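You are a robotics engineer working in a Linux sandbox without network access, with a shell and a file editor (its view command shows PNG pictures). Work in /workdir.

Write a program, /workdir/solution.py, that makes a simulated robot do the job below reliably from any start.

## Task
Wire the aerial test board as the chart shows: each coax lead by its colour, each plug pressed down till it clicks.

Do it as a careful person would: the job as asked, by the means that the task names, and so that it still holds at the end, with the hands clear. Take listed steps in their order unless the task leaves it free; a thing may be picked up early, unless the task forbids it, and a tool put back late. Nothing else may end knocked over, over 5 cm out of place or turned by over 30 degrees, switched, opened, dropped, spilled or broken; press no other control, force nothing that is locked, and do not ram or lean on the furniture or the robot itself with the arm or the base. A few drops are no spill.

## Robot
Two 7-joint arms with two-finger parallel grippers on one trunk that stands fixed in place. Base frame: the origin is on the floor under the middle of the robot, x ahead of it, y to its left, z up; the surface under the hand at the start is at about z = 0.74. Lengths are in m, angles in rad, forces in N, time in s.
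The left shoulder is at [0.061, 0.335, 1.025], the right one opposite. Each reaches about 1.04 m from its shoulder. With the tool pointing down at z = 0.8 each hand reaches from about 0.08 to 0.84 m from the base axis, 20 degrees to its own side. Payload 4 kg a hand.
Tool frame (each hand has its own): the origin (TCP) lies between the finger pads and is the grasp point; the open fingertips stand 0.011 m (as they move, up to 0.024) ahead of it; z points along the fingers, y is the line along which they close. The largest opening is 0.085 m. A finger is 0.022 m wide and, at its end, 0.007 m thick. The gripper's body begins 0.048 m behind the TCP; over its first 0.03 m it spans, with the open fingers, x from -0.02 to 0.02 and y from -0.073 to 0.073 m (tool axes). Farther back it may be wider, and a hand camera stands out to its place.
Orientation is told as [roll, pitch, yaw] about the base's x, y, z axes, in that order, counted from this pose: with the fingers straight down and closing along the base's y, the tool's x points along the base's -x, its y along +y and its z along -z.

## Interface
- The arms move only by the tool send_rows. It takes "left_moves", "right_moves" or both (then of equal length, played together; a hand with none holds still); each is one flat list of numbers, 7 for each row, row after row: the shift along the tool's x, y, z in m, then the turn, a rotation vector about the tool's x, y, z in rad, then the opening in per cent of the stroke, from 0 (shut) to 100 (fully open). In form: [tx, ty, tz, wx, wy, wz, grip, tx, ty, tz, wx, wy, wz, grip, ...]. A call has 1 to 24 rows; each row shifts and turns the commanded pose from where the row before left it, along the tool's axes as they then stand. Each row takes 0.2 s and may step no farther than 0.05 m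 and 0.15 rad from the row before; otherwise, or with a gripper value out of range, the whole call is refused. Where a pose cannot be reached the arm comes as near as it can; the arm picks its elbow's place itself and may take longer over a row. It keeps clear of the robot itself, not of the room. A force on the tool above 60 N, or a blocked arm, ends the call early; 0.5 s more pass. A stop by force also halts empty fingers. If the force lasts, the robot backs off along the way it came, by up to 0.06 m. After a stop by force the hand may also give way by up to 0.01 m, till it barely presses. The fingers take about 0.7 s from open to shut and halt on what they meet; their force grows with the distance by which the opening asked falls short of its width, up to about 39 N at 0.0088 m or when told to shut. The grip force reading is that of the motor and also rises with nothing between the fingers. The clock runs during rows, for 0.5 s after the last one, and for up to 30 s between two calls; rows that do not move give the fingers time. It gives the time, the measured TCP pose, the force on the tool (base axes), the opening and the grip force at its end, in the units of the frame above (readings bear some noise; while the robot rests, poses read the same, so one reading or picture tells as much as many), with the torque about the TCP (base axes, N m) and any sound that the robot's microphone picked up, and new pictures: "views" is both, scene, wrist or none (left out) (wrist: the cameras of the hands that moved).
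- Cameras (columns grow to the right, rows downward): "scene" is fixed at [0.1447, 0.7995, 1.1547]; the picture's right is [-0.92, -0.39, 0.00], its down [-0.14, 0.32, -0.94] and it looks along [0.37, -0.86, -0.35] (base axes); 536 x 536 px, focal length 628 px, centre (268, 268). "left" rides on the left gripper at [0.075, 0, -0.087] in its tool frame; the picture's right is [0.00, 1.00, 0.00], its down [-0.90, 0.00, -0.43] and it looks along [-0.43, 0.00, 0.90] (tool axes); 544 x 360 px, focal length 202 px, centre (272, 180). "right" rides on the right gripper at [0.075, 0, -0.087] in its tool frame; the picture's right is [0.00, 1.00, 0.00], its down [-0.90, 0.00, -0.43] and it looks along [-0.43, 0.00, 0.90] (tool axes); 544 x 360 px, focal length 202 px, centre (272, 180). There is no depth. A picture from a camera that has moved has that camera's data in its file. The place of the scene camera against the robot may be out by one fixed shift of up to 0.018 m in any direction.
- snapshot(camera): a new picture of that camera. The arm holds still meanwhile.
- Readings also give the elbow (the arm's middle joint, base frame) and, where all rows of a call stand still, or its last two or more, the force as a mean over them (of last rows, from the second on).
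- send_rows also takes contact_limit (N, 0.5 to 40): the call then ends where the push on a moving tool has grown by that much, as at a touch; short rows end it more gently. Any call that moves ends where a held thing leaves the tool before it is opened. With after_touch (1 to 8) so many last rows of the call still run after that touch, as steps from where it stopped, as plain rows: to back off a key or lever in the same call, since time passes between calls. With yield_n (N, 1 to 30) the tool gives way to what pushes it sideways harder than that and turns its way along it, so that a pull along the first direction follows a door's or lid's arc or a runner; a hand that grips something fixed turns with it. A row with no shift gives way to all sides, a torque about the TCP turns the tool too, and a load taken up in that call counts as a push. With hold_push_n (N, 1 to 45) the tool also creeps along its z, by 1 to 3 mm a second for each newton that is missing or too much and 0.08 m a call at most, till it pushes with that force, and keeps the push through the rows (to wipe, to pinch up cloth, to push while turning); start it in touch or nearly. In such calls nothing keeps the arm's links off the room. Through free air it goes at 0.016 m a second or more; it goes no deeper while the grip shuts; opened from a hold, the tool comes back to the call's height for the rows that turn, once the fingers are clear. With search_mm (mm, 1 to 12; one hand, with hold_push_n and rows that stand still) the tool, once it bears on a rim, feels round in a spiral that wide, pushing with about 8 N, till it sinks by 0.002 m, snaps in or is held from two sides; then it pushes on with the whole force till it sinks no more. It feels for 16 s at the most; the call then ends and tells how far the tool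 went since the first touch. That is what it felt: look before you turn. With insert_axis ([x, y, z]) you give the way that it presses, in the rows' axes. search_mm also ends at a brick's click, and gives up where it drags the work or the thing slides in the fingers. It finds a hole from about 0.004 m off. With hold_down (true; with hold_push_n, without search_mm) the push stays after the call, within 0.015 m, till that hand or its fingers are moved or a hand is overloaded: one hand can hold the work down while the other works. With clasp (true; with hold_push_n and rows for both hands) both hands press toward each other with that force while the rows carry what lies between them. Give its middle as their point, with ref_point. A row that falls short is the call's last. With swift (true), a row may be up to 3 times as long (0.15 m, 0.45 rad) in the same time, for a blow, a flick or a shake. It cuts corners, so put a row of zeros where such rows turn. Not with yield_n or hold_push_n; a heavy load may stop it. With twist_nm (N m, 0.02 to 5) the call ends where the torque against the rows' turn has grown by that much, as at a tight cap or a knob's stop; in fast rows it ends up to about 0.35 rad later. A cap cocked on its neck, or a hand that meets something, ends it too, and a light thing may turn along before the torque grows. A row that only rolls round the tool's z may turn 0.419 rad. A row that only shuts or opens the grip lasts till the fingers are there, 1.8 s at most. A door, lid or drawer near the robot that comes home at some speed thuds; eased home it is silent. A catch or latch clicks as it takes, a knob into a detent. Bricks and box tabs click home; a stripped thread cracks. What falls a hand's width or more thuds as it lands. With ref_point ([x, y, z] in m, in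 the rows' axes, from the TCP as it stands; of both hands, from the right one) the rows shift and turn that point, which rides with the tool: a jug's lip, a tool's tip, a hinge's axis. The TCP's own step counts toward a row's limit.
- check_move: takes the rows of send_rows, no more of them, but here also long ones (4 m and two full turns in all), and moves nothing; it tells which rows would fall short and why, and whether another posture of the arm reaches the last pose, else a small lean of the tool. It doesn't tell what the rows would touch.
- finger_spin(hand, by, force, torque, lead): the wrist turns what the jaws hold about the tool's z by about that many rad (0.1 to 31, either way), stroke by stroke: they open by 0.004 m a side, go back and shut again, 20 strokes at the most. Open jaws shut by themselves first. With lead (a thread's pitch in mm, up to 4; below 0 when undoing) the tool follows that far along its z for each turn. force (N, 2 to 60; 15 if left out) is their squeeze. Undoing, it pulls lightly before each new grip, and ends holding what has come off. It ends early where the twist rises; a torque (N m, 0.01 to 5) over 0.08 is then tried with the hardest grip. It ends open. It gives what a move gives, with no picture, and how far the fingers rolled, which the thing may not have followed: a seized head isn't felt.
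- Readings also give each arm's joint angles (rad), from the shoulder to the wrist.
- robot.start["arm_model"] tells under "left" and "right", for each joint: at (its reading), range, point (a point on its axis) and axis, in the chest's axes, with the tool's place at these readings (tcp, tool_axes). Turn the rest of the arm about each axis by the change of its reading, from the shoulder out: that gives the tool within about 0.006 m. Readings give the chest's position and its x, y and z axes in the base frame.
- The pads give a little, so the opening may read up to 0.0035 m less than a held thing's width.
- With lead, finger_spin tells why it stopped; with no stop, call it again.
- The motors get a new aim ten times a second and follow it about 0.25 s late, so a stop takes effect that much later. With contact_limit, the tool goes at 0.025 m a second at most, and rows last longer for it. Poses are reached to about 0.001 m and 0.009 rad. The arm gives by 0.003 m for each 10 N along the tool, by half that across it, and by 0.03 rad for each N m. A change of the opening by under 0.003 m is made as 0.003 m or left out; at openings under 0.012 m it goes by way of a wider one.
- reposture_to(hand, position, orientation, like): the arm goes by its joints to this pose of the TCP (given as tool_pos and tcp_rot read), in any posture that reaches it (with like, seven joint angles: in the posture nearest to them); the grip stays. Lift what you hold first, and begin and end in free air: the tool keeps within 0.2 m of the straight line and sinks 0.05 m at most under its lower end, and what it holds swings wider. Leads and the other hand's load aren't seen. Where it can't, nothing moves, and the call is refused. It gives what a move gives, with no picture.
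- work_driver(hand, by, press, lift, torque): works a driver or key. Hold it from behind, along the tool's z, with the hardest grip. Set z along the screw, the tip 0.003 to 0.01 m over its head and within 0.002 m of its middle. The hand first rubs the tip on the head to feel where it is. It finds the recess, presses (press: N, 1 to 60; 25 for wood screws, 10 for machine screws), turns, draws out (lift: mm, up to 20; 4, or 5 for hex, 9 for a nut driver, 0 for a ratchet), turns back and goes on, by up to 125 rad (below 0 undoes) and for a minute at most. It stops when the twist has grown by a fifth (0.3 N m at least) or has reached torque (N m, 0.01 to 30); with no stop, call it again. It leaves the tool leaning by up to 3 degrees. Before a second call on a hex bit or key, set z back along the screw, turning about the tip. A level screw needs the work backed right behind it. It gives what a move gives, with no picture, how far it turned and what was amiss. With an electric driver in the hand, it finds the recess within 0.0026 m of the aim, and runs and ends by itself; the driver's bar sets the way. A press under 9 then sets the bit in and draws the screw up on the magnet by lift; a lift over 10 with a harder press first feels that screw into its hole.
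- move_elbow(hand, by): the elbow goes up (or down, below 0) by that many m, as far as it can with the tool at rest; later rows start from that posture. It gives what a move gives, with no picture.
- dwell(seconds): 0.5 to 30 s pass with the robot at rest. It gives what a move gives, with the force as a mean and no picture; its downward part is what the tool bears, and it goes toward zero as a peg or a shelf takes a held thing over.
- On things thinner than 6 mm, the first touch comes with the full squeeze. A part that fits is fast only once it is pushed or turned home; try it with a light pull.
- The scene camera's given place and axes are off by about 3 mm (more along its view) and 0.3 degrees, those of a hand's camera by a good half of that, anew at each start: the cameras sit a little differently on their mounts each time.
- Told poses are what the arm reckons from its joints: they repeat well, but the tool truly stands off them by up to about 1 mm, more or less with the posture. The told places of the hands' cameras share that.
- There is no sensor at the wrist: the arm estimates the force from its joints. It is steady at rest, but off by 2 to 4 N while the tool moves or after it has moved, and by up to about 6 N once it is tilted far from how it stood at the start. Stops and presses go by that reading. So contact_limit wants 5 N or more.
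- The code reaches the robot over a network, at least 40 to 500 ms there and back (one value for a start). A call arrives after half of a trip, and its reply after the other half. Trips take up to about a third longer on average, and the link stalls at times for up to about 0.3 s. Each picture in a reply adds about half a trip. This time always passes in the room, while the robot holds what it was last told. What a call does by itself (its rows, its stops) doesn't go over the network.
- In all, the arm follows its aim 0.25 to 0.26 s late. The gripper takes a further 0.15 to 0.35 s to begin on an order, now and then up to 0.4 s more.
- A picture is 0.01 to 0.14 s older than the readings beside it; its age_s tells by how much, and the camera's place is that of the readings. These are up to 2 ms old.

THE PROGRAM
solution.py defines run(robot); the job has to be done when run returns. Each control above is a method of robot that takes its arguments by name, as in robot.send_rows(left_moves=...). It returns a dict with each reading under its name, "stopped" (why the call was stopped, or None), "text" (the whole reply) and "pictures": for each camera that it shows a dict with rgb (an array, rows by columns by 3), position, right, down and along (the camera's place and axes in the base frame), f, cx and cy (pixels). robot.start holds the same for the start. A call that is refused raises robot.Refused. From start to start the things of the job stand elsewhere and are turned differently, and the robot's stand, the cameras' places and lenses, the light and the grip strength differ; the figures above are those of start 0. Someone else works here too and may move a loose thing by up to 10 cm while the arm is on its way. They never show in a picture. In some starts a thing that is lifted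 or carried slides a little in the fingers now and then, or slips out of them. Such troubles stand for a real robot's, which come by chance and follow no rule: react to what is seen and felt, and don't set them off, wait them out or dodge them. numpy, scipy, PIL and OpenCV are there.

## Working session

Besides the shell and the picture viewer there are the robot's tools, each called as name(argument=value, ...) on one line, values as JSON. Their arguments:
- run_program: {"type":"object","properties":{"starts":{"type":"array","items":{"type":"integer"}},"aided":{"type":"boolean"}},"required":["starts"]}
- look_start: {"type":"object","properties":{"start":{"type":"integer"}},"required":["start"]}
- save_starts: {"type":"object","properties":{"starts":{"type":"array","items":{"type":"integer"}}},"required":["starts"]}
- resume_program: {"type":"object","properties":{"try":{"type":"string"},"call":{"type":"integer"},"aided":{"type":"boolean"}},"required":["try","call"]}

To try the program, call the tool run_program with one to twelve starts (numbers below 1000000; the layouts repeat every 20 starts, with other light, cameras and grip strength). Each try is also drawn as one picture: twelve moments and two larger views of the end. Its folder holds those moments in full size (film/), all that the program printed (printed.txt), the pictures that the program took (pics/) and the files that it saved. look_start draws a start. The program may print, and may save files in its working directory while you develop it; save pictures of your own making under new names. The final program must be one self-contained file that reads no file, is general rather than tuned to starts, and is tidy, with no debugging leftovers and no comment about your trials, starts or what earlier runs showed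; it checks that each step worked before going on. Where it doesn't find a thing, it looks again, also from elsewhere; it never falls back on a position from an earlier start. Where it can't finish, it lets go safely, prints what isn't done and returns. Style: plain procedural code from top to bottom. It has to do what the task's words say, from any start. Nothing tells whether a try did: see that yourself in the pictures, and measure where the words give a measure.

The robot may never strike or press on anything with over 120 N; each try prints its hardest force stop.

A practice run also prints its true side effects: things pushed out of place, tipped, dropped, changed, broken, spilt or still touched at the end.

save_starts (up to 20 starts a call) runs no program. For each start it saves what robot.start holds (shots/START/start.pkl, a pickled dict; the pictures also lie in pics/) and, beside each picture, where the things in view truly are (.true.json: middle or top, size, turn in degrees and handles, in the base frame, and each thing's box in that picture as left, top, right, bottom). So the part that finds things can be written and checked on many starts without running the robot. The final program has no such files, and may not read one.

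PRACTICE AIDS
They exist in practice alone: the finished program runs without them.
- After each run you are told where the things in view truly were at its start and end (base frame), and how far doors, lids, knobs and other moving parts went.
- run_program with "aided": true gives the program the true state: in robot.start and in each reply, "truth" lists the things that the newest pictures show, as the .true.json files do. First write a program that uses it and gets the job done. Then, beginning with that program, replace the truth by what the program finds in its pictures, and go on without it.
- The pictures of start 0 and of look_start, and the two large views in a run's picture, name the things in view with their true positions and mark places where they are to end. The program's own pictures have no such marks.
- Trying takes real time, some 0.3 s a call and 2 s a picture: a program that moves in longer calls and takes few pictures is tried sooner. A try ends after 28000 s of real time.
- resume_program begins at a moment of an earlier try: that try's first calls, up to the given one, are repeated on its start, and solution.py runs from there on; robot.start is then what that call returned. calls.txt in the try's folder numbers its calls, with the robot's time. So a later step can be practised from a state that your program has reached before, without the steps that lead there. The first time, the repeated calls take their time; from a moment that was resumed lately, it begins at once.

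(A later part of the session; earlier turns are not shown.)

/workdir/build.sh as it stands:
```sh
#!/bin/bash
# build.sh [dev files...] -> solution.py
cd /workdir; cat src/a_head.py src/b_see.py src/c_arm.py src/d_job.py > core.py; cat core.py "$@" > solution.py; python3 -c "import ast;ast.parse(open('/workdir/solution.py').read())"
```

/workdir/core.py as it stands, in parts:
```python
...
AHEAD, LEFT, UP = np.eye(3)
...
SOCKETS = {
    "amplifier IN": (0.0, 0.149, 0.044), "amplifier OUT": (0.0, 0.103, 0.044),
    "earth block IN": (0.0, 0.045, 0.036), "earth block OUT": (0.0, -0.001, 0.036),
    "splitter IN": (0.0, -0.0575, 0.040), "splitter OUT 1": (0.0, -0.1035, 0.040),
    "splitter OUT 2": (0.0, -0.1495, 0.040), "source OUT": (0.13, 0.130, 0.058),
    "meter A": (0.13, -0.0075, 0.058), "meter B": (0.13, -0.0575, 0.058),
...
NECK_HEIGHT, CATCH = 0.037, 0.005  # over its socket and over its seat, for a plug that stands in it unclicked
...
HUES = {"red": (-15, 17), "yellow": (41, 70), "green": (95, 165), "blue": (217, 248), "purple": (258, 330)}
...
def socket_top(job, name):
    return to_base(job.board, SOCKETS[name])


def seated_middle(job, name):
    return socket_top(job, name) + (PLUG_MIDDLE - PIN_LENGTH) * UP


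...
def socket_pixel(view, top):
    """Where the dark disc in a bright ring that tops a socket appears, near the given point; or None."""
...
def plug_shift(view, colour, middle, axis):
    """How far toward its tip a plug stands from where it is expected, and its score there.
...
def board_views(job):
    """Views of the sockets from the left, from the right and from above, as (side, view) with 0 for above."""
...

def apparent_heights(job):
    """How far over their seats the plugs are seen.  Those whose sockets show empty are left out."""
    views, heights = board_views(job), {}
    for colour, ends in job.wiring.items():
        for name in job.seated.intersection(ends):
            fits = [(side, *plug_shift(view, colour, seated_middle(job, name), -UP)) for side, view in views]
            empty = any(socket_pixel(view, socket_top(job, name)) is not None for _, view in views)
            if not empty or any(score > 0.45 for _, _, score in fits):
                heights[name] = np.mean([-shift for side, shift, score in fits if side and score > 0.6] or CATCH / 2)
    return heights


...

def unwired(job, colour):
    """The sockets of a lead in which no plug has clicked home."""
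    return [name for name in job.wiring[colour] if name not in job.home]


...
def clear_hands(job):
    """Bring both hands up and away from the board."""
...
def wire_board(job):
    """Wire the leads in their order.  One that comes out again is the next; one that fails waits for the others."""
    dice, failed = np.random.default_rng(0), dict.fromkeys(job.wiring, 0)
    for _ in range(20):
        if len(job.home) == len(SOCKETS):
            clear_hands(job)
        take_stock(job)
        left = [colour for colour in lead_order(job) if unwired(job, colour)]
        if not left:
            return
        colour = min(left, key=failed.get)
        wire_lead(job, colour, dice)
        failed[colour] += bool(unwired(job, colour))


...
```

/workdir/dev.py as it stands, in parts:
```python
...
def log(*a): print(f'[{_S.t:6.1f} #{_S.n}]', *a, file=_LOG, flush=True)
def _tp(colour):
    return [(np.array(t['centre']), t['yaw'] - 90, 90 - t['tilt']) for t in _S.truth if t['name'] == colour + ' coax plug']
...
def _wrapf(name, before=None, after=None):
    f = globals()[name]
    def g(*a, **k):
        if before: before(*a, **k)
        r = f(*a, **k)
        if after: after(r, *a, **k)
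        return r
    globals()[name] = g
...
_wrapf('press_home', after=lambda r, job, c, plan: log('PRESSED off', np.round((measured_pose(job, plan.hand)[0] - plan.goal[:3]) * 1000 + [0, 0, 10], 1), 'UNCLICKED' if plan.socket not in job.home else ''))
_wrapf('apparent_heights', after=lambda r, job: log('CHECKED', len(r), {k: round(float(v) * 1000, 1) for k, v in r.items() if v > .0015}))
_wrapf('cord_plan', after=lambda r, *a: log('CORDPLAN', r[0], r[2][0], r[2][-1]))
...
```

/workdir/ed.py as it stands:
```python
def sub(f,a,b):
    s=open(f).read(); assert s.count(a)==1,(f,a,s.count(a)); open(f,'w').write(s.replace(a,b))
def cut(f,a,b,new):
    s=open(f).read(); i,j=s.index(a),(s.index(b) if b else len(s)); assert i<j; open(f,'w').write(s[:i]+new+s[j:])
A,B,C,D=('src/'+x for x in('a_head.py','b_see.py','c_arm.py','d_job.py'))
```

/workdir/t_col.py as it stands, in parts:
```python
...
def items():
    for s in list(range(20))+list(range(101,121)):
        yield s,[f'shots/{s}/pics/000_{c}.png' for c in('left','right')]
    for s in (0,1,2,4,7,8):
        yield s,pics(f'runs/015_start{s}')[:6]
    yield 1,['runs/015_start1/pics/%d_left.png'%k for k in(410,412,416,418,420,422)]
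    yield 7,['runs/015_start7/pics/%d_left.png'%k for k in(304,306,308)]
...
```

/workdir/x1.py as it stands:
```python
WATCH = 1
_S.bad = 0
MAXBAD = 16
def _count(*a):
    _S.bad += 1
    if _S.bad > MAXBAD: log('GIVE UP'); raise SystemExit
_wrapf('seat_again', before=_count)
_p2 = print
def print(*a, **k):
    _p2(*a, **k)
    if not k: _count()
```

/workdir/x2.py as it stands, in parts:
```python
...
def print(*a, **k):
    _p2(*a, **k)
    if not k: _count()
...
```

resume_program(try="057_start300", call=902, aided=true)

```text
start 300: the program ran to its end; ended at 1956 s after 122 calls; force stops 0; side effects: none; picture: runs/059_start300/film.png
truly, at the start (base frame, m): yellow coax lead middle [0.466, 0.192, 0.743]; yellow coax plug middle [0.365, 0.203, 0.747], turned -84.0 degrees; yellow coax plug middle [0.369, 0.16, 0.747], turned -84.0 degrees; green coax lead middle [0.573, 0.23, 0.743]; green coax plug middle [0.477, 0.194, 0.747], turned -57.0 degrees; green coax plug middle [0.502, 0.158, 0.747], turned -57.0 degrees; red coax lead middle [0.609, 0.338, 0.743]; red coax plug middle [0.527, 0.399, 0.747], turned -114.0 degrees; red coax plug middle [0.509, 0.359, 0.747], turned -114.0 degrees; blue coax lead middle [0.526, -0.473, 0.743]; blue coax plug middle [0.427, -0.446, 0.747], turned -93.0 degrees; blue coax plug middle [0.425, -0.49, 0.747], turned -93.0 degrees; purple coax lead middle [0.454, -0.271, 0.75]; purple coax plug middle [0.354, -0.245, 0.747], turned -65.0 degrees; purple coax plug middle [0.372, -0.285, 0.747], turned -65.0 degrees; wiring chart middle [0.78, -0.071, 0.873], turned -91.0 degrees
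truly, at the end (base frame, m): yellow coax lead middle [0.67, 0.098, 0.804]; yellow coax plug middle [0.635, 0.18, 0.748], turned -150.0 degrees; yellow coax plug middle [0.579, 0.043, 0.8], turned 154.0 degrees; green coax lead middle [0.52, 0.224, 0.743]; green coax plug middle [0.444, 0.153, 0.748], turned -36.0 degrees; green coax plug middle [0.49, 0.127, 0.748], turned -31.0 degrees; red coax lead middle [0.595, 0.254, 0.744]; red coax plug middle [0.622, 0.354, 0.748], turned 177.0 degrees; red coax plug middle [0.586, 0.351, 0.748], turned 169.0 degrees; blue coax lead middle [0.601, -0.121, 0.807]; blue coax plug middle [0.479, -0.157, 0.782], turned 94.0 degrees; blue coax plug middle [0.6, -0.093, 0.812], turned 12.0 degrees; purple coax lead middle [0.544, -0.22, 0.829]; purple coax plug middle [0.601, -0.144, 0.812], turned -172.0 degrees; purple coax plug middle [0.47, -0.235, 0.794], turned 12.0 degrees
left [[], [], [], [], []]
```

```bash
cd /workdir && python3 pp.py 059 | cut -c1-200; grep -nE "SEAT|PLAN|PRINT|AGAIN|FOUND|MAKEROOM|CHECKED|pop|thud|snap$" runs/059_start300/log.txt | cut -c1-170 | head -40
```

```text
## 059_start300
#902 pur REF - R splOUT2 c16.7 38/115>60 land-42 nat+12 REF OK-1
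#955 pur [r0.16 b+23 t-70 d39] R metB c7.3 38/68>105+ F OK-2
#987 blu R metA c20.7 45/-6>90+ F OK-2 !left [[], [], [], [], []]
1:[   0.0 #902] === SEAT purple real 498
13:[1725.7 #912] FOUND none purple [(array([0.383, 0.293, 0.748]), -141.0, 0), (array([0.468, 0.156, 0.752]), -50.0, 18)]
20:[1737.0 #918] FOUND purple [0.4682 0.1563 0.7505] yaw -65 dip 13 score 0.86 ERR [ 0.2  0.3 -1.5] dyaw -15 truedip 18
21:[1737.0 #918] PLAN right splitter OUT 2 tilt -0.4 cost 16.7 lean 38 gyaw 115 yaw 60 gap 0.023 land [ 0.6519 -0.3982] plug [0.4682 0.1563 0.7505] sense 0 bend -90 top [
68:[1811.9 #955] === SEAT purple real 548
76:[1823.9 #962] FOUND purple [ 0.617  -0.2847  0.7588] yaw -112 dip 39 score 0.87 ERR [-0.  -0.7 -0.2] dyaw -170 truedip 42
77:[1823.9 #962] PLAN right meter B tilt 0 cost 7.3 lean 38 gyaw 68 yaw 105 gap 0.023 land None plug [ 0.617  -0.2847  0.7588] sense 1 bend 90 top [ 0.5999 -0.1424]
112:[1879.2 #987] === SEAT blue real 600
119:[1888.4 #993] FOUND blue [ 0.4199 -0.3092  0.7475] yaw 174 dip -0 score 0.88 ERR [ 0.9  0.8 -0.5] dyaw -1 truedip 0
120:[1888.4 #993] PLAN right meter A tilt 0 cost 20.7 lean 45 gyaw -6 yaw 90 gap 0.032 land None plug [ 0.4199 -0.3092  0.7475] sense 1 bend 90 top [ 0.5999 -0.0924]
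159:[1955.8 #1022] PRINT left [[], [], [], [], []]
```

View /workdir/runs/059_start300/film.png

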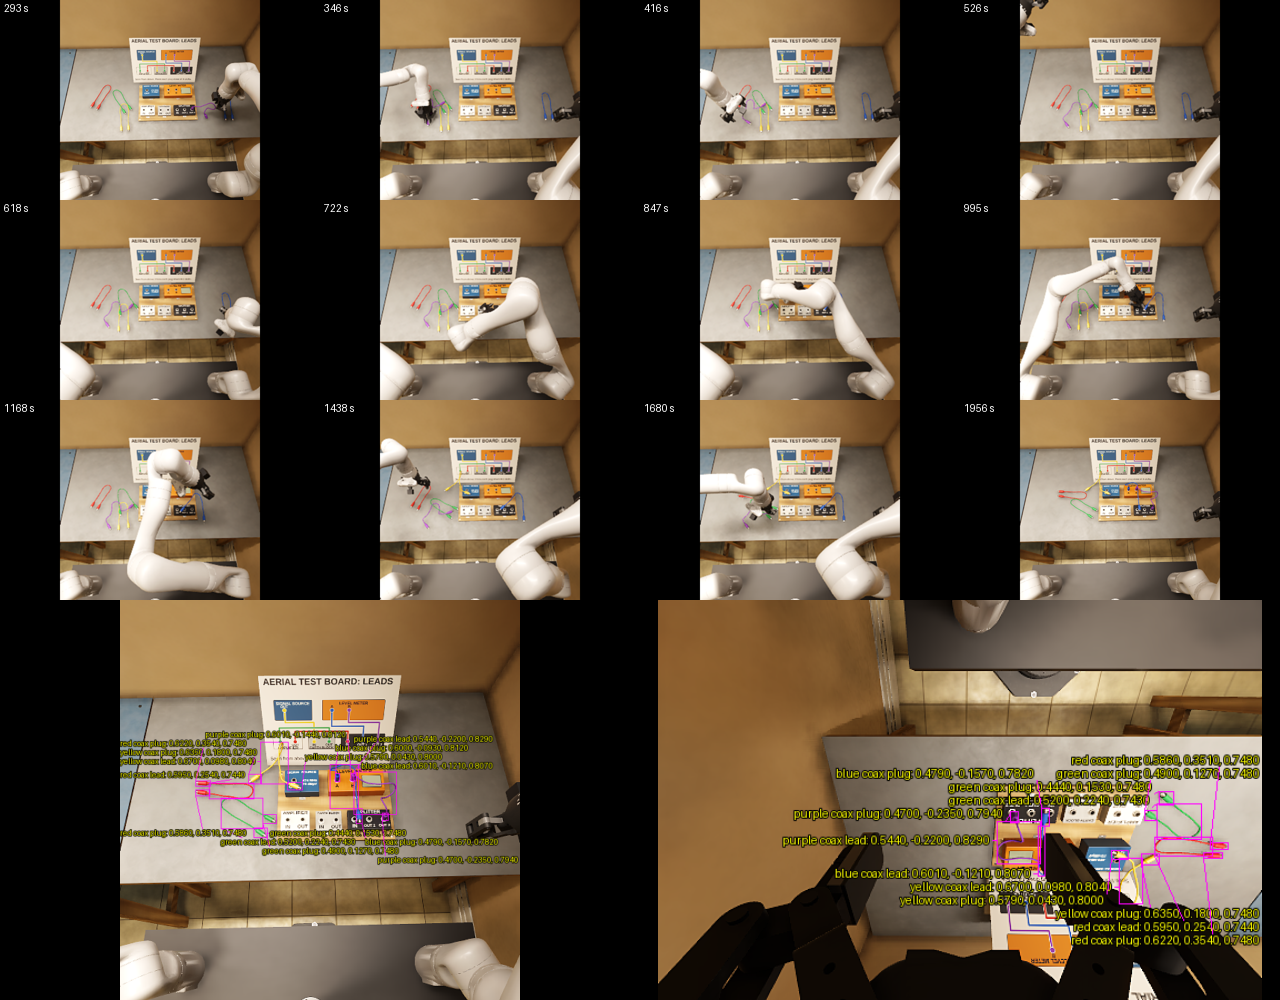

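```bash
cd /workdir && for f in runs/0[3-5]*/log.txt; do grep -H CHECKED $f | tail -1; done | cut -c1-200 | awk '{print}' | sed 's/.*runs\///' | head -80; grep -h CHECKED runs/0*/log.txt | wc -l
```

```text
033_start53/log.txt:[1020.4 #468] CHECKED 9 {}
042_start122/log.txt:[ 818.5 #414] CHECKED 9 {}
042_start137/log.txt:[1836.4 #971] CHECKED 6 {}
050_start157/log.txt:[1496.7 #637] CHECKED 10 {'meter B': 1.5}
053_start1045/log.txt:[ 461.6 #201] CHECKED 2 {}
053_start1071/log.txt:[ 331.7 #171] CHECKED 2 {}
053_start152/log.txt:[ 895.8 #467] CHECKED 9 {'earth block IN': 2.5}
057_start300/log.txt:[1205.1 #610] CHECKED 1 {}
057_start306/log.txt:[ 217.8 #105] CHECKED 1 {}
47
```

```bash
cd /workdir && cat > e59.py <<'EOF'
from ed import *
cut(D,'def apparent_heights(','def unwired(','''def look_over(job):
    """Strike off the plugs whose sockets show empty.  Returns how far over their seats the others are seen."""
    views, heights = board_views(job), {}
    for colour, ends in job.wiring.items():
        for name in job.seated.intersection(ends):
            fits = [(side, *plug_shift(view, colour, seated_middle(job, name), -UP)) for side, view in views]
            empty = any(socket_pixel(view, socket_top(job, name)) is not None for _, view in views)
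            if not empty or any(score > 0.45 for _, _, score in fits):
                heights[name] = np.mean([-shift for side, shift, score in fits if side and score > 0.6] or CATCH / 2)
    job.seated, job.home = set(heights), job.home.intersection(heights)
    job.pops = max(job.pops, job.clicks - len(heights))
    return heights


def take_stock(job):
    """Each click is a plug gone home and each pop one come out.  After a pop, look which plug it was."""
    if len(job.home) > job.clicks - job.pops:
        heights = look_over(job)
        while len(job.home) > max(0, job.clicks - job.pops):
            job.doubted.append(max(job.home, key=lambda name: heights[name] - CATCH * job.doubted.count(name)))
            job.home.remove(job.doubted[-1])
    if len(job.seated) == job.clicks - job.pops:
        job.home = set(job.seated)


''')
sub(D,'''        if len(job.home) == len(SOCKETS):
            clear_hands(job)
''','''        if len(job.home) == len(SOCKETS):
            look_over(job)
            clear_hands(job)
''')
sub('dev.py',"_wrapf('apparent_heights', after=lambda r, job: log('CHECKED', len(r), {k: round(float(v) * 1000, 1) for k, v in r.items() if v > .0015}))","_wrapf('look_over', after=lambda r, job: log('CHECKED', len(r), {k: (round(float(v) * 1000, 1), [round(float(p[0][2] - seated_middle(job, k)[2]) * 1000, 1) for c in HUES for p in _tp(c) if np.linalg.norm(p[0] - seated_middle(job, k)) < .015]) for k, v in r.items()}))")
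EOF
python3 e59.py && sed -i 's/MAXBAD = 16/MAXBAD = 30/' x1.py && awk 'length>120' src/*.py; grep -n apparent_heights src/*.py dev.py; ./build.sh dev.py x1.py
```

```text
(no output)
```

run_program(starts=[312,313,314,315,316,317,318,319,320,340,360,331], aided=true)

```text
start 312: the program ran to its end; ended at 980 s after 510 calls; force stops 0; side effects: none; picture: runs/060_start312/film.png
truly, at the start (base frame, m): yellow coax lead middle [0.534, 0.182, 0.743]; yellow coax plug middle [0.435, 0.206, 0.747], turned -91.0 degrees; yellow coax plug middle [0.434, 0.162, 0.747], turned -91.0 degrees; green coax lead middle [0.661, 0.138, 0.743]; green coax plug middle [0.569, 0.18, 0.747], turned -102.0 degrees; green coax plug middle [0.558, 0.137, 0.747], turned -101.0 degrees; red coax lead middle [0.51, 0.324, 0.743]; red coax plug middle [0.408, 0.314, 0.747], turned -71.0 degrees; red coax plug middle [0.422, 0.272, 0.747], turned -71.0 degrees; blue coax lead middle [0.527, -0.39, 0.745]; blue coax plug middle [0.428, -0.408, 0.748], turned -68.0 degrees; blue coax plug middle [0.444, -0.452, 0.747], turned -65.0 degrees; purple coax lead middle [0.492, -0.338, 0.745]; purple coax plug middle [0.417, -0.272, 0.747], turned -119.0 degrees; purple coax plug middle [0.394, -0.307, 0.747], turned -119.0 degrees
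truly, at the end (base frame, m): yellow coax lead middle [0.587, -0.019, 0.875]; yellow coax plug middle [0.52, -0.04, 0.79], turned -123.0 degrees; yellow coax plug middle [0.65, 0.045, 0.812], turned -66.0 degrees; green coax lead middle [0.531, -0.021, 0.882]; green coax plug middle [0.52, 0.064, 0.798], turned 137.0 degrees; green coax plug middle [0.52, -0.086, 0.79], turned -58.0 degrees; red coax lead middle [0.547, -0.058, 0.87]; red coax plug middle [0.521, -0.143, 0.794], turned -167.0 degrees; red coax plug middle [0.521, 0.018, 0.798], turned -63.0 degrees; blue coax lead middle [0.597, -0.162, 0.872]; blue coax plug middle [0.52, -0.189, 0.794], turned -122.0 degrees; blue coax plug middle [0.65, -0.093, 0.812], turned -113.0 degrees; purple coax lead middle [0.596, -0.209, 0.871]; purple coax plug middle [0.52, -0.235, 0.794], turned -126.0 degrees; purple coax plug middle [0.65, -0.143, 0.812], turned -123.0 degrees
red lead: the plug did not go into its socket
red lead: the plug no longer lies where it was seen
red lead: something was in the fingers' way
done: all leads are wired as the chart shows, and every plug has clicked

start 313: the program ran to its end; ended at 939 s after 471 calls; force stops 0; side effects: none; picture: runs/060_start313/film.png
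truly, at the start (base frame, m): yellow coax lead middle [0.399, 0.247, 0.743]; yellow coax plug middle [0.304, 0.283, 0.747], turned -98.0 degrees; yellow coax plug middle [0.297, 0.24, 0.747], turned -98.0 degrees; green coax lead middle [0.371, 0.166, 0.744]; green coax plug middle [0.292, 0.152, 0.747], turned -97.0 degrees; green coax plug middle [0.287, 0.108, 0.747], turned -97.0 degrees; red coax lead middle [0.487, 0.288, 0.744]; red coax plug middle [0.385, 0.296, 0.747], turned -82.0 degrees; red coax plug middle [0.391, 0.252, 0.748], turned -81.0 degrees; blue coax lead middle [0.645, -0.402, 0.743]; blue coax plug middle [0.553, -0.352, 0.747], turned -104.0 degrees; blue coax plug middle [0.541, -0.423, 0.747], turned -91.0 degrees; purple coax lead middle [0.52, -0.343, 0.743]; purple coax plug middle [0.451, -0.268, 0.747], turned -125.0 degrees; purple coax plug middle [0.426, -0.304, 0.747], turned -125.0 degrees; wiring chart middle [0.773, -0.084, 0.873], turned -81.0 degrees
truly, at the end (base frame, m): yellow coax lead middle [0.49, 0.026, 0.874]; yellow coax plug middle [0.421, 0.01, 0.79], turned -102.0 degrees; yellow coax plug middle [0.55, 0.095, 0.812], turned -74.0 degrees; green coax lead middle [0.413, 0.044, 0.837]; green coax plug middle [0.419, -0.036, 0.79], turned 123.0 degrees; green coax plug middle [0.42, 0.114, 0.798], turned -75.0 degrees; red coax lead middle [0.449, -0.012, 0.869]; red coax plug middle [0.421, -0.093, 0.795], turned -112.0 degrees; red coax plug middle [0.42, 0.068, 0.798], turned -76.0 degrees; blue coax lead middle [0.489, -0.102, 0.882]; blue coax plug middle [0.42, -0.139, 0.794], turned -136.0 degrees; blue coax plug middle [0.55, -0.043, 0.812], turned -129.0 degrees; purple coax lead middle [0.473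, -0.117, 0.869]; purple coax plug middle [0.42, -0.185, 0.794], turned -133.0 degrees; purple coax plug middle [0.551, -0.094, 0.812], turned 78.0 degrees
red lead: the plug no longer lies where it was seen
red lead: the plug no longer lies where it was seen
red lead: the plug no longer lies where it was seen
green lead: the plug was not gripped cleanly
done: all leads are wired as the chart shows, and every plug has clicked

start 314: the program ran to its end; ended at 914 s after 458 calls; force stops 0; side effects: none; picture: runs/060_start314/film.png
truly, at the start (base frame, m): yellow coax lead middle [0.547, 0.369, 0.743]; yellow coax plug middle [0.443, 0.367, 0.747], turned -63.0 degrees; yellow coax plug middle [0.462, 0.328, 0.747], turned -63.0 degrees; green coax lead middle [0.579, 0.247, 0.743]; green coax plug middle [0.482, 0.28, 0.747], turned -96.0 degrees; green coax plug middle [0.478, 0.237, 0.747], turned -96.0 degrees; red coax lead middle [0.63, 0.407, 0.743]; red coax plug middle [0.546, 0.466, 0.747], turned -112.0 degrees; red coax plug middle [0.529, 0.425, 0.747], turned -112.0 degrees; blue coax lead middle [0.618, -0.332, 0.743]; blue coax plug middle [0.526, -0.288, 0.747], turned -103.0 degrees; blue coax plug middle [0.516, -0.331, 0.747], turned -103.0 degrees; purple coax lead middle [0.484, -0.223, 0.743]; purple coax plug middle [0.384, -0.245, 0.747], turned -65.0 degrees; purple coax plug middle [0.402, -0.285, 0.747], turned -65.0 degrees; wiring chart middle [0.817, -0.066, 0.873], turned -108.0 degrees
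truly, at the end (base frame, m): yellow coax lead middle [0.546, 0.089, 0.885]; yellow coax plug middle [0.469, 0.06, 0.79], turned -103.0 degrees; yellow coax plug middle [0.6, 0.145, 0.812], turned -62.0 degrees; green coax lead middle [0.478, 0.08, 0.883]; green coax plug middle [0.47, 0.164, 0.798], turned 137.0 degrees; green coax plug middle [0.469, 0.014, 0.79], turned -50.0 degrees; red coax lead middle [0.486, 0.039, 0.871]; red coax plug middle [0.47, -0.043, 0.794], turned -114.0 degrees; red coax plug middle [0.47, 0.118, 0.798], turned -61.0 degrees; blue coax lead middle [0.557, -0.073, 0.876]; blue coax plug middle [0.6, 0.008, 0.812], turned -177.0 degrees; blue coax plug middle [0.471, -0.089, 0.794], turned -128.0 degrees; purple coax lead middle [0.545, -0.108, 0.872]; purple coax plug middle [0.47, -0.135, 0.794], turned -133.0 degrees; purple coax plug middle [0.599, -0.043, 0.812], turned -121.0 degrees
blue lead: the plug did not go into its socket
done: all leads are wired as the chart shows, and every plug has clicked

start 315: the program ran to its end; ended at 792 s after 406 calls; force stops 0; side effects: none; picture: runs/060_start315/film.png
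truly, at the start (base frame, m): yellow coax lead middle [0.387, 0.226, 0.743]; yellow coax plug middle [0.295, 0.268, 0.747], turned -102.0 degrees; yellow coax plug middle [0.285, 0.225, 0.747], turned -102.0 degrees; green coax lead middle [0.512, 0.206, 0.743]; green coax plug middle [0.411, 0.23, 0.747], turned -89.0 degrees; green coax plug middle [0.415, 0.165, 0.747], turned -79.0 degrees; red coax lead middle [0.446, 0.417, 0.743]; red coax plug middle [0.344, 0.428, 0.747], turned -84.0 degrees; red coax plug middle [0.349, 0.385, 0.747], turned -84.0 degrees; blue coax lead middle [0.507, -0.463, 0.743]; blue coax plug middle [0.429, -0.397, 0.747], turned -118.0 degrees; blue coax plug middle [0.409, -0.436, 0.747], turned -118.0 degrees; purple coax lead middle [0.528, -0.322, 0.743]; purple coax plug middle [0.432, -0.29, 0.747], turned -96.0 degrees; purple coax plug middle [0.427, -0.334, 0.747], turned -96.0 degrees; wiring chart middle [0.719, -0.115, 0.873], turned -87.0 degrees
truly, at the end (base frame, m): yellow coax lead middle [0.442, 0.023, 0.876]; yellow coax plug middle [0.37, 0.01, 0.79], turned -96.0 degrees; yellow coax plug middle [0.5, 0.095, 0.812], turned -59.0 degrees; green coax lead middle [0.384, 0.03, 0.883]; green coax plug middle [0.37, 0.114, 0.798], turned 143.0 degrees; green coax plug middle [0.37, -0.036, 0.79], turned -51.0 degrees; red coax lead middle [0.398, -0.012, 0.868]; red coax plug middle [0.371, -0.093, 0.794], turned -132.0 degrees; red coax plug middle [0.37, 0.068, 0.798], turned -74.0 degrees; blue coax lead middle [0.443, -0.107, 0.878]; blue coax plug middle [0.37, -0.139, 0.794], turned -135.0 degrees; blue coax plug middle [0.5, -0.043, 0.812], turned -144.0 degrees; purple coax lead middle [0.417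, -0.109, 0.863]; purple coax plug middle [0.37, -0.185, 0.794], turned -134.0 degrees; purple coax plug middle [0.5, -0.093, 0.812], turned 88.0 degrees
done: all leads are wired as the chart shows, and every plug has clicked

start 316: the program ran to its end; ended at 795 s after 411 calls; force stops 0; side effects: none; picture: runs/060_start316/film.png
truly, at the start (base frame, m): yellow coax lead middle [0.536, 0.345, 0.743]; yellow coax plug middle [0.441, 0.381, 0.747], turned -98.0 degrees; yellow coax plug middle [0.434, 0.337, 0.747], turned -98.0 degrees; green coax lead middle [0.367, 0.233, 0.743]; green coax plug middle [0.266, 0.251, 0.747], turned -87.0 degrees; green coax plug middle [0.268, 0.207, 0.747], turned -87.0 degrees; red coax lead middle [0.525, 0.521, 0.743]; red coax plug middle [0.423, 0.509, 0.747], turned -71.0 degrees; red coax plug middle [0.438, 0.468, 0.747], turned -71.0 degrees; blue coax lead middle [0.372, -0.278, 0.743]; blue coax plug middle [0.275, -0.245, 0.747], turned -93.0 degrees; blue coax plug middle [0.272, -0.289, 0.747], turned -93.0 degrees; purple coax lead middle [0.508, -0.212, 0.743]; purple coax plug middle [0.406, -0.204, 0.747], turned -82.0 degrees; purple coax plug middle [0.413, -0.248, 0.747], turned -82.0 degrees; wiring chart middle [0.685, -0.095, 0.873], turned -98.0 degrees
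truly, at the end (base frame, m): yellow coax lead middle [0.441, 0.073, 0.876]; yellow coax plug middle [0.37, 0.06, 0.79], turned -84.0 degrees; yellow coax plug middle [0.5, 0.145, 0.812], turned -59.0 degrees; green coax lead middle [0.381, 0.081, 0.883]; green coax plug middle [0.37, 0.164, 0.798], turned 134.0 degrees; green coax plug middle [0.37, 0.014, 0.79], turned -55.0 degrees; red coax lead middle [0.398, 0.038, 0.868]; red coax plug middle [0.37, -0.043, 0.794], turned -158.0 degrees; red coax plug middle [0.37, 0.118, 0.798], turned -65.0 degrees; blue coax lead middle [0.448, -0.062, 0.87]; blue coax plug middle [0.37, -0.089, 0.794], turned -127.0 degrees; blue coax plug middle [0.5, 0.007, 0.812], turned -128.0 degrees; purple coax lead middle [0.446, -0.109, 0.871]; purple coax plug middle [0.37, -0.135, 0.794], turned -133.0 degrees; purple coax plug middle [0.5, -0.043, 0.812], turned -127.0 degrees
done: all leads are wired as the chart shows, and every plug has clicked

start 317: the program ran to its end; ended at 747 s after 419 calls; force stops 0; side effects: none; picture: runs/060_start317/film.png
truly, at the start (base frame, m): yellow coax lead middle [0.533, 0.3, 0.743]; yellow coax plug middle [0.434, 0.279, 0.747], turned -65.0 degrees; yellow coax plug middle [0.452, 0.239, 0.747], turned -65.0 degrees; green coax lead middle [0.519, 0.135, 0.743]; green coax plug middle [0.435, 0.188, 0.747], turned -116.0 degrees; green coax plug middle [0.415, 0.148, 0.747], turned -116.0 degrees; red coax lead middle [0.398, 0.305, 0.743]; red coax plug middle [0.299, 0.278, 0.747], turned -61.0 degrees; red coax plug middle [0.32, 0.239, 0.747], turned -62.0 degrees; blue coax lead middle [0.491, -0.415, 0.743]; blue coax plug middle [0.388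, -0.416, 0.747], turned -71.0 degrees; blue coax plug middle [0.402, -0.457, 0.747], turned -72.0 degrees; purple coax lead middle [0.573, -0.358, 0.743]; purple coax plug middle [0.474, -0.336, 0.747], turned -90.0 degrees; purple coax plug middle [0.474, -0.38, 0.747], turned -90.0 degrees; wiring chart middle [0.782, -0.067, 0.873], turned -81.0 degrees
truly, at the end (base frame, m): yellow coax lead middle [0.493, -0.03, 0.874]; yellow coax plug middle [0.42, -0.04, 0.79], turned -117.0 degrees; yellow coax plug middle [0.55, 0.045, 0.812], turned -59.0 degrees; green coax lead middle [0.437, -0.014, 0.869]; green coax plug middle [0.42, -0.086, 0.79], turned -115.0 degrees; green coax plug middle [0.42, 0.064, 0.798], turned -93.0 degrees; red coax lead middle [0.449, -0.065, 0.866]; red coax plug middle [0.42, -0.143, 0.794], turned -130.0 degrees; red coax plug middle [0.42, 0.018, 0.798], turned -72.0 degrees; blue coax lead middle [0.497, -0.159, 0.873]; blue coax plug middle [0.42, -0.189, 0.794], turned -136.0 degrees; blue coax plug middle [0.55, -0.092, 0.812], turned -124.0 degrees; purple coax lead middle [0.495, -0.208, 0.872]; purple coax plug middle [0.42, -0.235, 0.794], turned -148.0 degrees; purple coax plug middle [0.55, -0.142, 0.812], turned -111.0 degrees
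red lead: something was in the fingers' way
done: all leads are wired as the chart shows, and every plug has clicked

start 318: the program ran to its end; ended at 768 s after 408 calls; force stops 0; side effects: none; picture: runs/060_start318/film.png
truly, at the start (base frame, m): yellow coax lead middle [0.356, 0.222, 0.743]; yellow coax plug middle [0.28, 0.289, 0.747], turned -119.0 degrees; yellow coax plug middle [0.259, 0.25, 0.747], turned -119.0 degrees; green coax lead middle [0.369, 0.131, 0.743]; green coax plug middle [0.286, 0.18, 0.747], turned -120.0 degrees; green coax plug middle [0.265, 0.142, 0.747], turned -120.0 degrees; red coax lead middle [0.448, 0.328, 0.743]; red coax plug middle [0.353, 0.366, 0.747], turned -99.0 degrees; red coax plug middle [0.346, 0.323, 0.747], turned -99.0 degrees; blue coax lead middle [0.532, -0.436, 0.743]; blue coax plug middle [0.44, -0.393, 0.747], turned -103.0 degrees; blue coax plug middle [0.43, -0.436, 0.747], turned -103.0 degrees; purple coax lead middle [0.412, -0.354, 0.743]; purple coax plug middle [0.317, -0.321, 0.747], turned -99.0 degrees; purple coax plug middle [0.31, -0.364, 0.747], turned -99.0 degrees; wiring chart middle [0.733, 0.03, 0.873], turned -85.0 degrees
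truly, at the end (base frame, m): yellow coax lead middle [0.439, -0.021, 0.871]; yellow coax plug middle [0.37, -0.04, 0.79], turned -166.0 degrees; yellow coax plug middle [0.5, 0.045, 0.812], turned -74.0 degrees; green coax lead middle [0.391, -0.016, 0.867]; green coax plug middle [0.37, -0.086, 0.79], turned -135.0 degrees; green coax plug middle [0.37, 0.064, 0.798], turned -90.0 degrees; red coax lead middle [0.399, -0.06, 0.868]; red coax plug middle [0.37, -0.143, 0.794], turned -140.0 degrees; red coax plug middle [0.37, 0.018, 0.798], turned -75.0 degrees; blue coax lead middle [0.443, -0.156, 0.879]; blue coax plug middle [0.37, -0.189, 0.794], turned -136.0 degrees; blue coax plug middle [0.5, -0.093, 0.812], turned -140.0 degrees; purple coax lead middle [0.42, -0.165, 0.867]; purple coax plug middle [0.37, -0.235, 0.794], turned -150.0 degrees; purple coax plug middle [0.5, -0.143, 0.812], turned 74.0 degrees
done: all leads are wired as the chart shows, and every plug has clicked

start 319: the program ran to its end; ended at 817 s after 399 calls; force stops 0; side effects: none; picture: runs/060_start319/film.png
truly, at the start (base frame, m): yellow coax lead middle [0.583, 0.358, 0.743]; yellow coax plug middle [0.482, 0.359, 0.747], turned -78.0 degrees; yellow coax plug middle [0.491, 0.316, 0.747], turned -78.0 degrees; green coax lead middle [0.443, 0.233, 0.743]; green coax plug middle [0.352, 0.276, 0.747], turned -106.0 degrees; green coax plug middle [0.339, 0.234, 0.747], turned -106.0 degrees; red coax lead middle [0.418, 0.411, 0.743]; red coax plug middle [0.316, 0.424, 0.747], turned -85.0 degrees; red coax plug middle [0.32, 0.38, 0.747], turned -85.0 degrees; blue coax lead middle [0.587, -0.266, 0.743]; blue coax plug middle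 [0.493, -0.307, 0.747], turned -54.0 degrees; blue coax plug middle [0.519, -0.342, 0.747], turned -54.0 degrees; purple coax lead middle [0.47, -0.236, 0.743]; purple coax plug middle [0.372, -0.208, 0.747], turned -93.0 degrees; purple coax plug middle [0.369, -0.252, 0.747], turned -93.0 degrees; wiring chart middle [0.743, -0.073, 0.873], turned -89.0 degrees
truly, at the end (base frame, m): yellow coax lead middle [0.489, 0.077, 0.874]; yellow coax plug middle [0.42, 0.06, 0.79], turned -115.0 degrees; yellow coax plug middle [0.55, 0.145, 0.812], turned -59.0 degrees; green coax lead middle [0.436, 0.078, 0.878]; green coax plug middle [0.42, 0.164, 0.798], turned 134.0 degrees; green coax plug middle [0.42, 0.014, 0.79], turned -56.0 degrees; red coax lead middle [0.447, 0.04, 0.868]; red coax plug middle [0.42, -0.043, 0.794], turned -143.0 degrees; red coax plug middle [0.42, 0.118, 0.798], turned -62.0 degrees; blue coax lead middle [0.485, -0.047, 0.883]; blue coax plug middle [0.42, -0.089, 0.794], turned -134.0 degrees; blue coax plug middle [0.55, 0.008, 0.812], turned -144.0 degrees; purple coax lead middle [0.48, -0.071, 0.878]; purple coax plug middle [0.42, -0.135, 0.794], turned -118.0 degrees; purple coax plug middle [0.551, -0.043, 0.812], turned 60.0 degrees
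done: all leads are wired as the chart shows, and every plug has clicked

start 320: the program ran to its end; ended at 1032 s after 477 calls; force stops 0; side effects: none; picture: runs/060_start320/film.png
truly, at the start (base frame, m): yellow coax lead middle [0.466, 0.192, 0.743]; yellow coax plug middle [0.365, 0.203, 0.747], turned -84.0 degrees; yellow coax plug middle [0.369, 0.16, 0.747], turned -84.0 degrees; green coax lead middle [0.573, 0.23, 0.743]; green coax plug middle [0.477, 0.194, 0.747], turned -57.0 degrees; green coax plug middle [0.502, 0.158, 0.747], turned -57.0 degrees; red coax lead middle [0.609, 0.338, 0.743]; red coax plug middle [0.527, 0.399, 0.747], turned -114.0 degrees; red coax plug middle [0.509, 0.359, 0.747], turned -114.0 degrees; blue coax lead middle [0.526, -0.473, 0.743]; blue coax plug middle [0.427, -0.446, 0.747], turned -93.0 degrees; blue coax plug middle [0.425, -0.49, 0.747], turned -93.0 degrees; purple coax lead middle [0.454, -0.271, 0.75]; purple coax plug middle [0.354, -0.245, 0.747], turned -65.0 degrees; purple coax plug middle [0.372, -0.285, 0.747], turned -65.0 degrees; wiring chart middle [0.78, -0.071, 0.873], turned -91.0 degrees
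truly, at the end (base frame, m): yellow coax lead middle [0.54, -0.026, 0.875]; yellow coax plug middle [0.469, -0.04, 0.791], turned -132.0 degrees; yellow coax plug middle [0.6, 0.045, 0.812], turned -65.0 degrees; green coax lead middle [0.487, -0.013, 0.87]; green coax plug middle [0.47, -0.086, 0.79], turned -119.0 degrees; green coax plug middle [0.471, 0.064, 0.798], turned -79.0 degrees; red coax lead middle [0.497, -0.061, 0.868]; red coax plug middle [0.471, -0.143, 0.794], turned -154.0 degrees; red coax plug middle [0.469, 0.018, 0.798], turned -76.0 degrees; blue coax lead middle [0.547, -0.162, 0.87]; blue coax plug middle [0.47, -0.189, 0.794], turned -132.0 degrees; blue coax plug middle [0.6, -0.093, 0.812], turned -137.0 degrees; purple coax lead middle [0.551, -0.203, 0.883]; purple coax plug middle [0.47, -0.235, 0.794], turned -71.0 degrees; purple coax plug middle [0.6, -0.143, 0.812], turned 58.0 degrees
done: all leads are wired as the chart shows, and every plug has clicked

start 340: the program ran to its end; ended at 764 s after 393 calls; force stops 0; side effects: none; picture: runs/060_start340/film.png
truly, at the start (base frame, m): yellow coax lead middle [0.466, 0.192, 0.743]; yellow coax plug middle [0.365, 0.203, 0.747], turned -84.0 degrees; yellow coax plug middle [0.369, 0.16, 0.747], turned -84.0 degrees; green coax lead middle [0.573, 0.23, 0.743]; green coax plug middle [0.477, 0.194, 0.747], turned -57.0 degrees; green coax plug middle [0.502, 0.158, 0.747], turned -57.0 degrees; red coax lead middle [0.609, 0.338, 0.743]; red coax plug middle [0.527, 0.399, 0.747], turned -114.0 degrees; red coax plug middle [0.509, 0.359, 0.747], turned -114.0 degrees; blue coax lead middle [0.526, -0.473, 0.743]; blue coax plug middle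 [0.427, -0.446, 0.747], turned -93.0 degrees; blue coax plug middle [0.425, -0.49, 0.747], turned -93.0 degrees; purple coax lead middle [0.454, -0.271, 0.75]; purple coax plug middle [0.354, -0.245, 0.747], turned -65.0 degrees; purple coax plug middle [0.372, -0.285, 0.747], turned -65.0 degrees; wiring chart middle [0.78, -0.071, 0.873], turned -91.0 degrees
truly, at the end (base frame, m): yellow coax lead middle [0.539, -0.025, 0.874]; yellow coax plug middle [0.47, -0.04, 0.79], turned -122.0 degrees; yellow coax plug middle [0.6, 0.045, 0.812], turned -75.0 degrees; green coax lead middle [0.486, -0.012, 0.87]; green coax plug middle [0.47, -0.086, 0.79], turned -110.0 degrees; green coax plug middle [0.47, 0.064, 0.798], turned -74.0 degrees; red coax lead middle [0.497, -0.062, 0.869]; red coax plug middle [0.47, -0.143, 0.794], turned -114.0 degrees; red coax plug middle [0.47, 0.018, 0.798], turned -82.0 degrees; blue coax lead middle [0.547, -0.162, 0.871]; blue coax plug middle [0.47, -0.189, 0.794], turned -139.0 degrees; blue coax plug middle [0.6, -0.092, 0.812], turned -153.0 degrees; purple coax lead middle [0.551, -0.218, 0.876]; purple coax plug middle [0.47, -0.235, 0.794], turned -133.0 degrees; purple coax plug middle [0.6, -0.142, 0.814], turned -45.0 degrees
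done: all leads are wired as the chart shows, and every plug has clicked

start 360: the program ran to its end; ended at 847 s after 434 calls; force stops 0; side effects: none; picture: runs/060_start360/film.png
truly, at the start (base frame, m): yellow coax lead middle [0.466, 0.192, 0.743]; yellow coax plug middle [0.365, 0.203, 0.747], turned -84.0 degrees; yellow coax plug middle [0.369, 0.16, 0.747], turned -84.0 degrees; green coax lead middle [0.573, 0.23, 0.743]; green coax plug middle [0.477, 0.194, 0.747], turned -57.0 degrees; green coax plug middle [0.502, 0.158, 0.747], turned -57.0 degrees; red coax lead middle [0.609, 0.338, 0.743]; red coax plug middle [0.527, 0.399, 0.747], turned -114.0 degrees; red coax plug middle [0.509, 0.359, 0.747], turned -114.0 degrees; blue coax lead middle [0.526, -0.473, 0.743]; blue coax plug middle [0.427, -0.446, 0.747], turned -93.0 degrees; blue coax plug middle [0.425, -0.49, 0.747], turned -93.0 degrees; purple coax lead middle [0.454, -0.271, 0.75]; purple coax plug middle [0.354, -0.245, 0.747], turned -65.0 degrees; purple coax plug middle [0.372, -0.285, 0.747], turned -65.0 degrees; wiring chart middle [0.78, -0.071, 0.873], turned -91.0 degrees
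truly, at the end (base frame, m): yellow coax lead middle [0.541, -0.027, 0.877]; yellow coax plug middle [0.47, -0.04, 0.79], turned -104.0 degrees; yellow coax plug middle [0.6, 0.045, 0.812], turned -59.0 degrees; green coax lead middle [0.485, -0.012, 0.871]; green coax plug middle [0.47, -0.086, 0.79], turned -110.0 degrees; green coax plug middle [0.47, 0.064, 0.798], turned -74.0 degrees; red coax lead middle [0.496, -0.062, 0.869]; red coax plug middle [0.47, -0.143, 0.794], turned -129.0 degrees; red coax plug middle [0.47, 0.018, 0.798], turned -75.0 degrees; blue coax lead middle [0.547, -0.161, 0.872]; blue coax plug middle [0.47, -0.189, 0.794], turned -136.0 degrees; blue coax plug middle [0.6, -0.092, 0.812], turned -155.0 degrees; purple coax lead middle [0.557, -0.227, 0.864]; purple coax plug middle [0.47, -0.235, 0.794], turned -75.0 degrees; purple coax plug middle [0.6, -0.142, 0.812], turned -103.0 degrees
done: all leads are wired as the chart shows, and every plug has clicked

start 331: the program ran to its end; ended at 793 s after 412 calls; force stops 0; side effects: none; picture: runs/060_start331/film.png
truly, at the start (base frame, m): yellow coax lead middle [0.414, 0.275, 0.749]; yellow coax plug middle [0.323, 0.317, 0.747], turned -102.0 degrees; yellow coax plug middle [0.313, 0.274, 0.747], turned -102.0 degrees; green coax lead middle [0.558, 0.351, 0.743]; green coax plug middle [0.456, 0.353, 0.747], turned -79.0 degrees; green coax plug middle [0.465, 0.31, 0.747], turned -79.0 degrees; red coax lead middle [0.459, 0.419, 0.743]; red coax plug middle [0.357, 0.426, 0.747], turned -81.0 degrees; red coax plug middle [0.364, 0.382, 0.747], turned -81.0 degrees; blue coax lead middle [0.419, -0.232, 0.744]; blue coax plug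 middle [0.327, -0.21, 0.747], turned -90.0 degrees; blue coax plug middle [0.327, -0.254, 0.747], turned -90.0 degrees; purple coax lead middle [0.586, -0.252, 0.743]; purple coax plug middle [0.507, -0.188, 0.747], turned -117.0 degrees; purple coax plug middle [0.488, -0.227, 0.747], turned -117.0 degrees; wiring chart middle [0.757, 0.171, 0.873], turned -85.0 degrees
truly, at the end (base frame, m): yellow coax lead middle [0.464, 0.114, 0.843]; yellow coax plug middle [0.419, 0.11, 0.79], turned -74.0 degrees; yellow coax plug middle [0.549, 0.194, 0.812], turned -60.0 degrees; green coax lead middle [0.429, 0.13, 0.819]; green coax plug middle [0.42, 0.064, 0.79], turned -125.0 degrees; green coax plug middle [0.42, 0.214, 0.798], turned -172.0 degrees; red coax lead middle [0.408, 0.08, 0.836]; red coax plug middle [0.42, 0.008, 0.794], turned -132.0 degrees; red coax plug middle [0.42, 0.167, 0.799], turned -61.0 degrees; blue coax lead middle [0.504, 0.008, 0.876]; blue coax plug middle [0.42, -0.039, 0.794], turned -118.0 degrees; blue coax plug middle [0.55, 0.058, 0.812], turned 91.0 degrees; purple coax lead middle [0.483, -0.031, 0.889]; purple coax plug middle [0.42, -0.085, 0.794], turned -133.0 degrees; purple coax plug middle [0.551, 0.006, 0.812], turned 54.0 degrees
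done: all leads are wired as the chart shows, and every plug has clicked
```

```bash
cd /workdir; grep -H CHECKED runs/060*/log.txt | sed 's/runs\/060_//; s/\/log.txt//' | python3 -c "
import sys,ast,re
for l in sys.stdin:
    d=ast.literal_eval(l[l.index('{'):])
    print(l[:l.index('{')], ' '.join('%s:%.1f/%s'%(k[:2]+k[-2:].strip(),v[0],','.join(map(str,v[1]))) for k,v in sorted(d.items())))
"; python3 pp.py 060_start340 | cut -c1-200; grep -n "PRESSED\|SEAT" runs/060_start340/log.txt | cut -c1-120
```

```text
start312:[ 973.0 #506] CHECKED 10  amIN:-3.8/0.0 amUT:-1.5/0.0 eaIN:-0.3/0.0 eaUT:-0.7/0.0 meA:-1.0/0.0 meB:-0.7/0.0 soUT:-0.5/0.0 spIN:-0.2/0.0 sp1:2.8/0.0 sp2:1.7/0.0
start313:[ 931.1 #469] CHECKED 10  amIN:-3.3/0.0 amUT:-14.0/0.0 eaIN:-11.3/0.0 eaUT:-2.7/0.0 meA:-3.0/0.0 meB:-10.5/0.0 soUT:-2.5/0.0 spIN:0.0/1.0 sp1:0.7/0.0 sp2:0.2/0.0
start314:[ 905.8 #456] CHECKED 10  amIN:-4.7/0.0 amUT:-3.7/0.0 eaIN:-2.5/0.0 eaUT:-2.0/0.0 meA:-2.0/0.0 meB:2.5/0.0 soUT:-1.5/0.0 spIN:-1.8/0.0 sp1:1.5/0.0 sp2:0.3/0.0
start315:[ 783.0 #404] CHECKED 10  amIN:-5.5/0.0 amUT:-3.0/0.0 eaIN:-2.3/0.0 eaUT:-1.8/0.0 meA:-2.0/0.0 meB:-3.0/0.0 soUT:-2.5/0.0 spIN:-1.2/0.0 sp1:1.3/0.0 sp2:0.0/0.0
start316:[ 786.9 #409] CHECKED 10  amIN:-4.2/0.0 amUT:-2.0/0.0 eaIN:-0.7/0.0 eaUT:-2.2/0.0 meA:-4.5/0.0 meB:-5.0/0.0 soUT:8.2/0.0 spIN:-0.8/0.0 sp1:1.0/0.0 sp2:0.8/0.0
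start317:[ 739.1 #417] CHECKED 10  amIN:-4.5/0.0 amUT:-2.5/0.0 eaIN:-1.5/0.0 eaUT:-2.0/0.0 meA:2.5/0.0 meB:-4.0/0.0 soUT:-1.2/0.0 spIN:0.7/0.0 sp1:2.0/0.0 sp2:1.0/0.0
start318:[ 762.1 #406] CHECKED 10  amIN:-4.5/0.0 amUT:-2.0/0.0 eaIN:-1.0/0.0 eaUT:-2.2/0.0 meA:-1.5/0.0 meB:-3.5/0.0 soUT:0.0/0.0 spIN:-0.8/0.0 sp1:1.0/0.0 sp2:0.7/0.0
start319:[ 811.1 #398] CHECKED 10  amIN:-2.0/0.0 amUT:-1.8/0.0 eaIN:-1.0/0.0 eaUT:-2.3/0.0 meA:2.5/0.0 meB:2.5/0.0 soUT:-1.0/0.0 spIN:-0.0/0.0 sp1:1.0/0.0 sp2:1.0/0.0
start320:[1024.4 #475] CHECKED 10  amIN:-0.5/0.0 amUT:-2.2/0.0 eaIN:1.0/1.0 eaUT:-1.0/0.0 meA:-2.5/0.0 meB:-2.5/0.0 soUT:-0.5/0.0 spIN:0.5/0.0 sp1:1.5/0.0 sp2:0.8/0.0
start331:[ 788.5 #411] CHECKED 10  amIN:-3.2/0.0 amUT:-1.0/1.0 eaIN:-4.5/0.0 eaUT:-5.5/0.0 meA:-0.5/0.0 meB:0.5/0.0 soUT:-1.0/0.0 spIN:-1.5/0.0 sp1:0.7/0.0 sp2:-0.5/0.0
start340:[ 756.4 #391] CHECKED 10  amIN:-4.3/0.0 amUT:-2.8/0.0 eaIN:-0.8/0.0 eaUT:-3.0/0.0 meA:2.5/0.0 meB:-2.5/2.0 soUT:-2.5/0.0 spIN:-0.7/0.0 sp1:2.0/0.0 sp2:-0.2/0.0
start360:[ 839.9 #432] CHECKED 10  amIN:-4.2/0.0 amUT:-3.3/0.0 eaIN:-1.8/0.0 eaUT:-2.5/0.0 meA:2.5/0.0 meB:-4.0/0.0 soUT:-3.0/0.0 spIN:-1.3/0.0 sp1:0.5/0.0 sp2:-1.0/0.0
## 060_start340
#21 pur R splOUT2 c3.4 38/24>-45 land-114 nat-21 OK-2
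#53 pur [r0.14 b+5 t-7 d30] R metB c4.2 31/59>105+ F OK0
#89 blu R splOUT1 c5.5 38/-3>-45 land-108 nat-27 OK-1
#125 blu [r0.15 b+3 t-45 d34] R metA c3.4 45/27>-60- OK-1
#159 yel L srcOUT c2.1 45/6>15 land78 nat+27 OK-2
#196 yel [r0.20 b+2 t+34 d19] L earIN c7.4 45/-68>-0+ F OK-2
#232 red L ampOUT c7.1 38/-41>15 land84 nat+21 F OK-2
#268 red [r0.16 b-0 t+43 d25] L splIN c11.3 38/-53>0+ OK-5
#307 gre L ampIN c3.7 31/78>15 land84 nat+21 OK-0
#340 gre [r0.12 b-17 t+48 d33] L earOUT c8.7 38/-48>0+ OK-1 CHECKED 10 {'splitter IN': (-0.7, [0.0]), 'amplifier OUT': ( !done: all leads are wired as the
26:[  43.7 #21] === SEAT purple real 44
65:[  96.1 #49] PRESSED off [ 0.2 -0.4 -1.7] 
70:[ 102.8 #53] === SEAT purple real 92
113:[ 195.2 #85] PRESSED off [-0.1  0.8  0.3] 
118:[ 202.2 #89] === SEAT blue real 154
161:[ 260.7 #121] PRESSED off [ 0.3 -0.1 -1.4] 
166:[ 267.5 #125] === SEAT blue real 195
206:[ 315.3 #155] PRESSED off [-0.1  0.5 -0.8] 
211:[ 321.9 #159] === SEAT yellow real 230
255:[ 382.5 #192] PRESSED off [-0.3 -0.4 -2.5] 
260:[ 389.7 #196] === SEAT yellow real 273
303:[ 461.2 #228] PRESSED off [ 0.3 -0.  -1.9] 
308:[ 467.8 #232] === SEAT red real 320
352:[ 535.7 #264] PRESSED off [ 0.6  0.2 -2.1] 
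357:[ 542.2 #268] === SEAT red real 378
401:[ 598.9 #303] PRESSED off [-1.3 -0.3 -5.1] 
406:[ 606.0 #307] === SEAT green real 420
445:[ 659.8 #336] PRESSED off [-0.2 -0.1 -0.2] 
450:[ 666.8 #340] === SEAT green real 466
493:[ 720.5 #373] PRESSED off [ 0.3 -0.  -1.1] 
```

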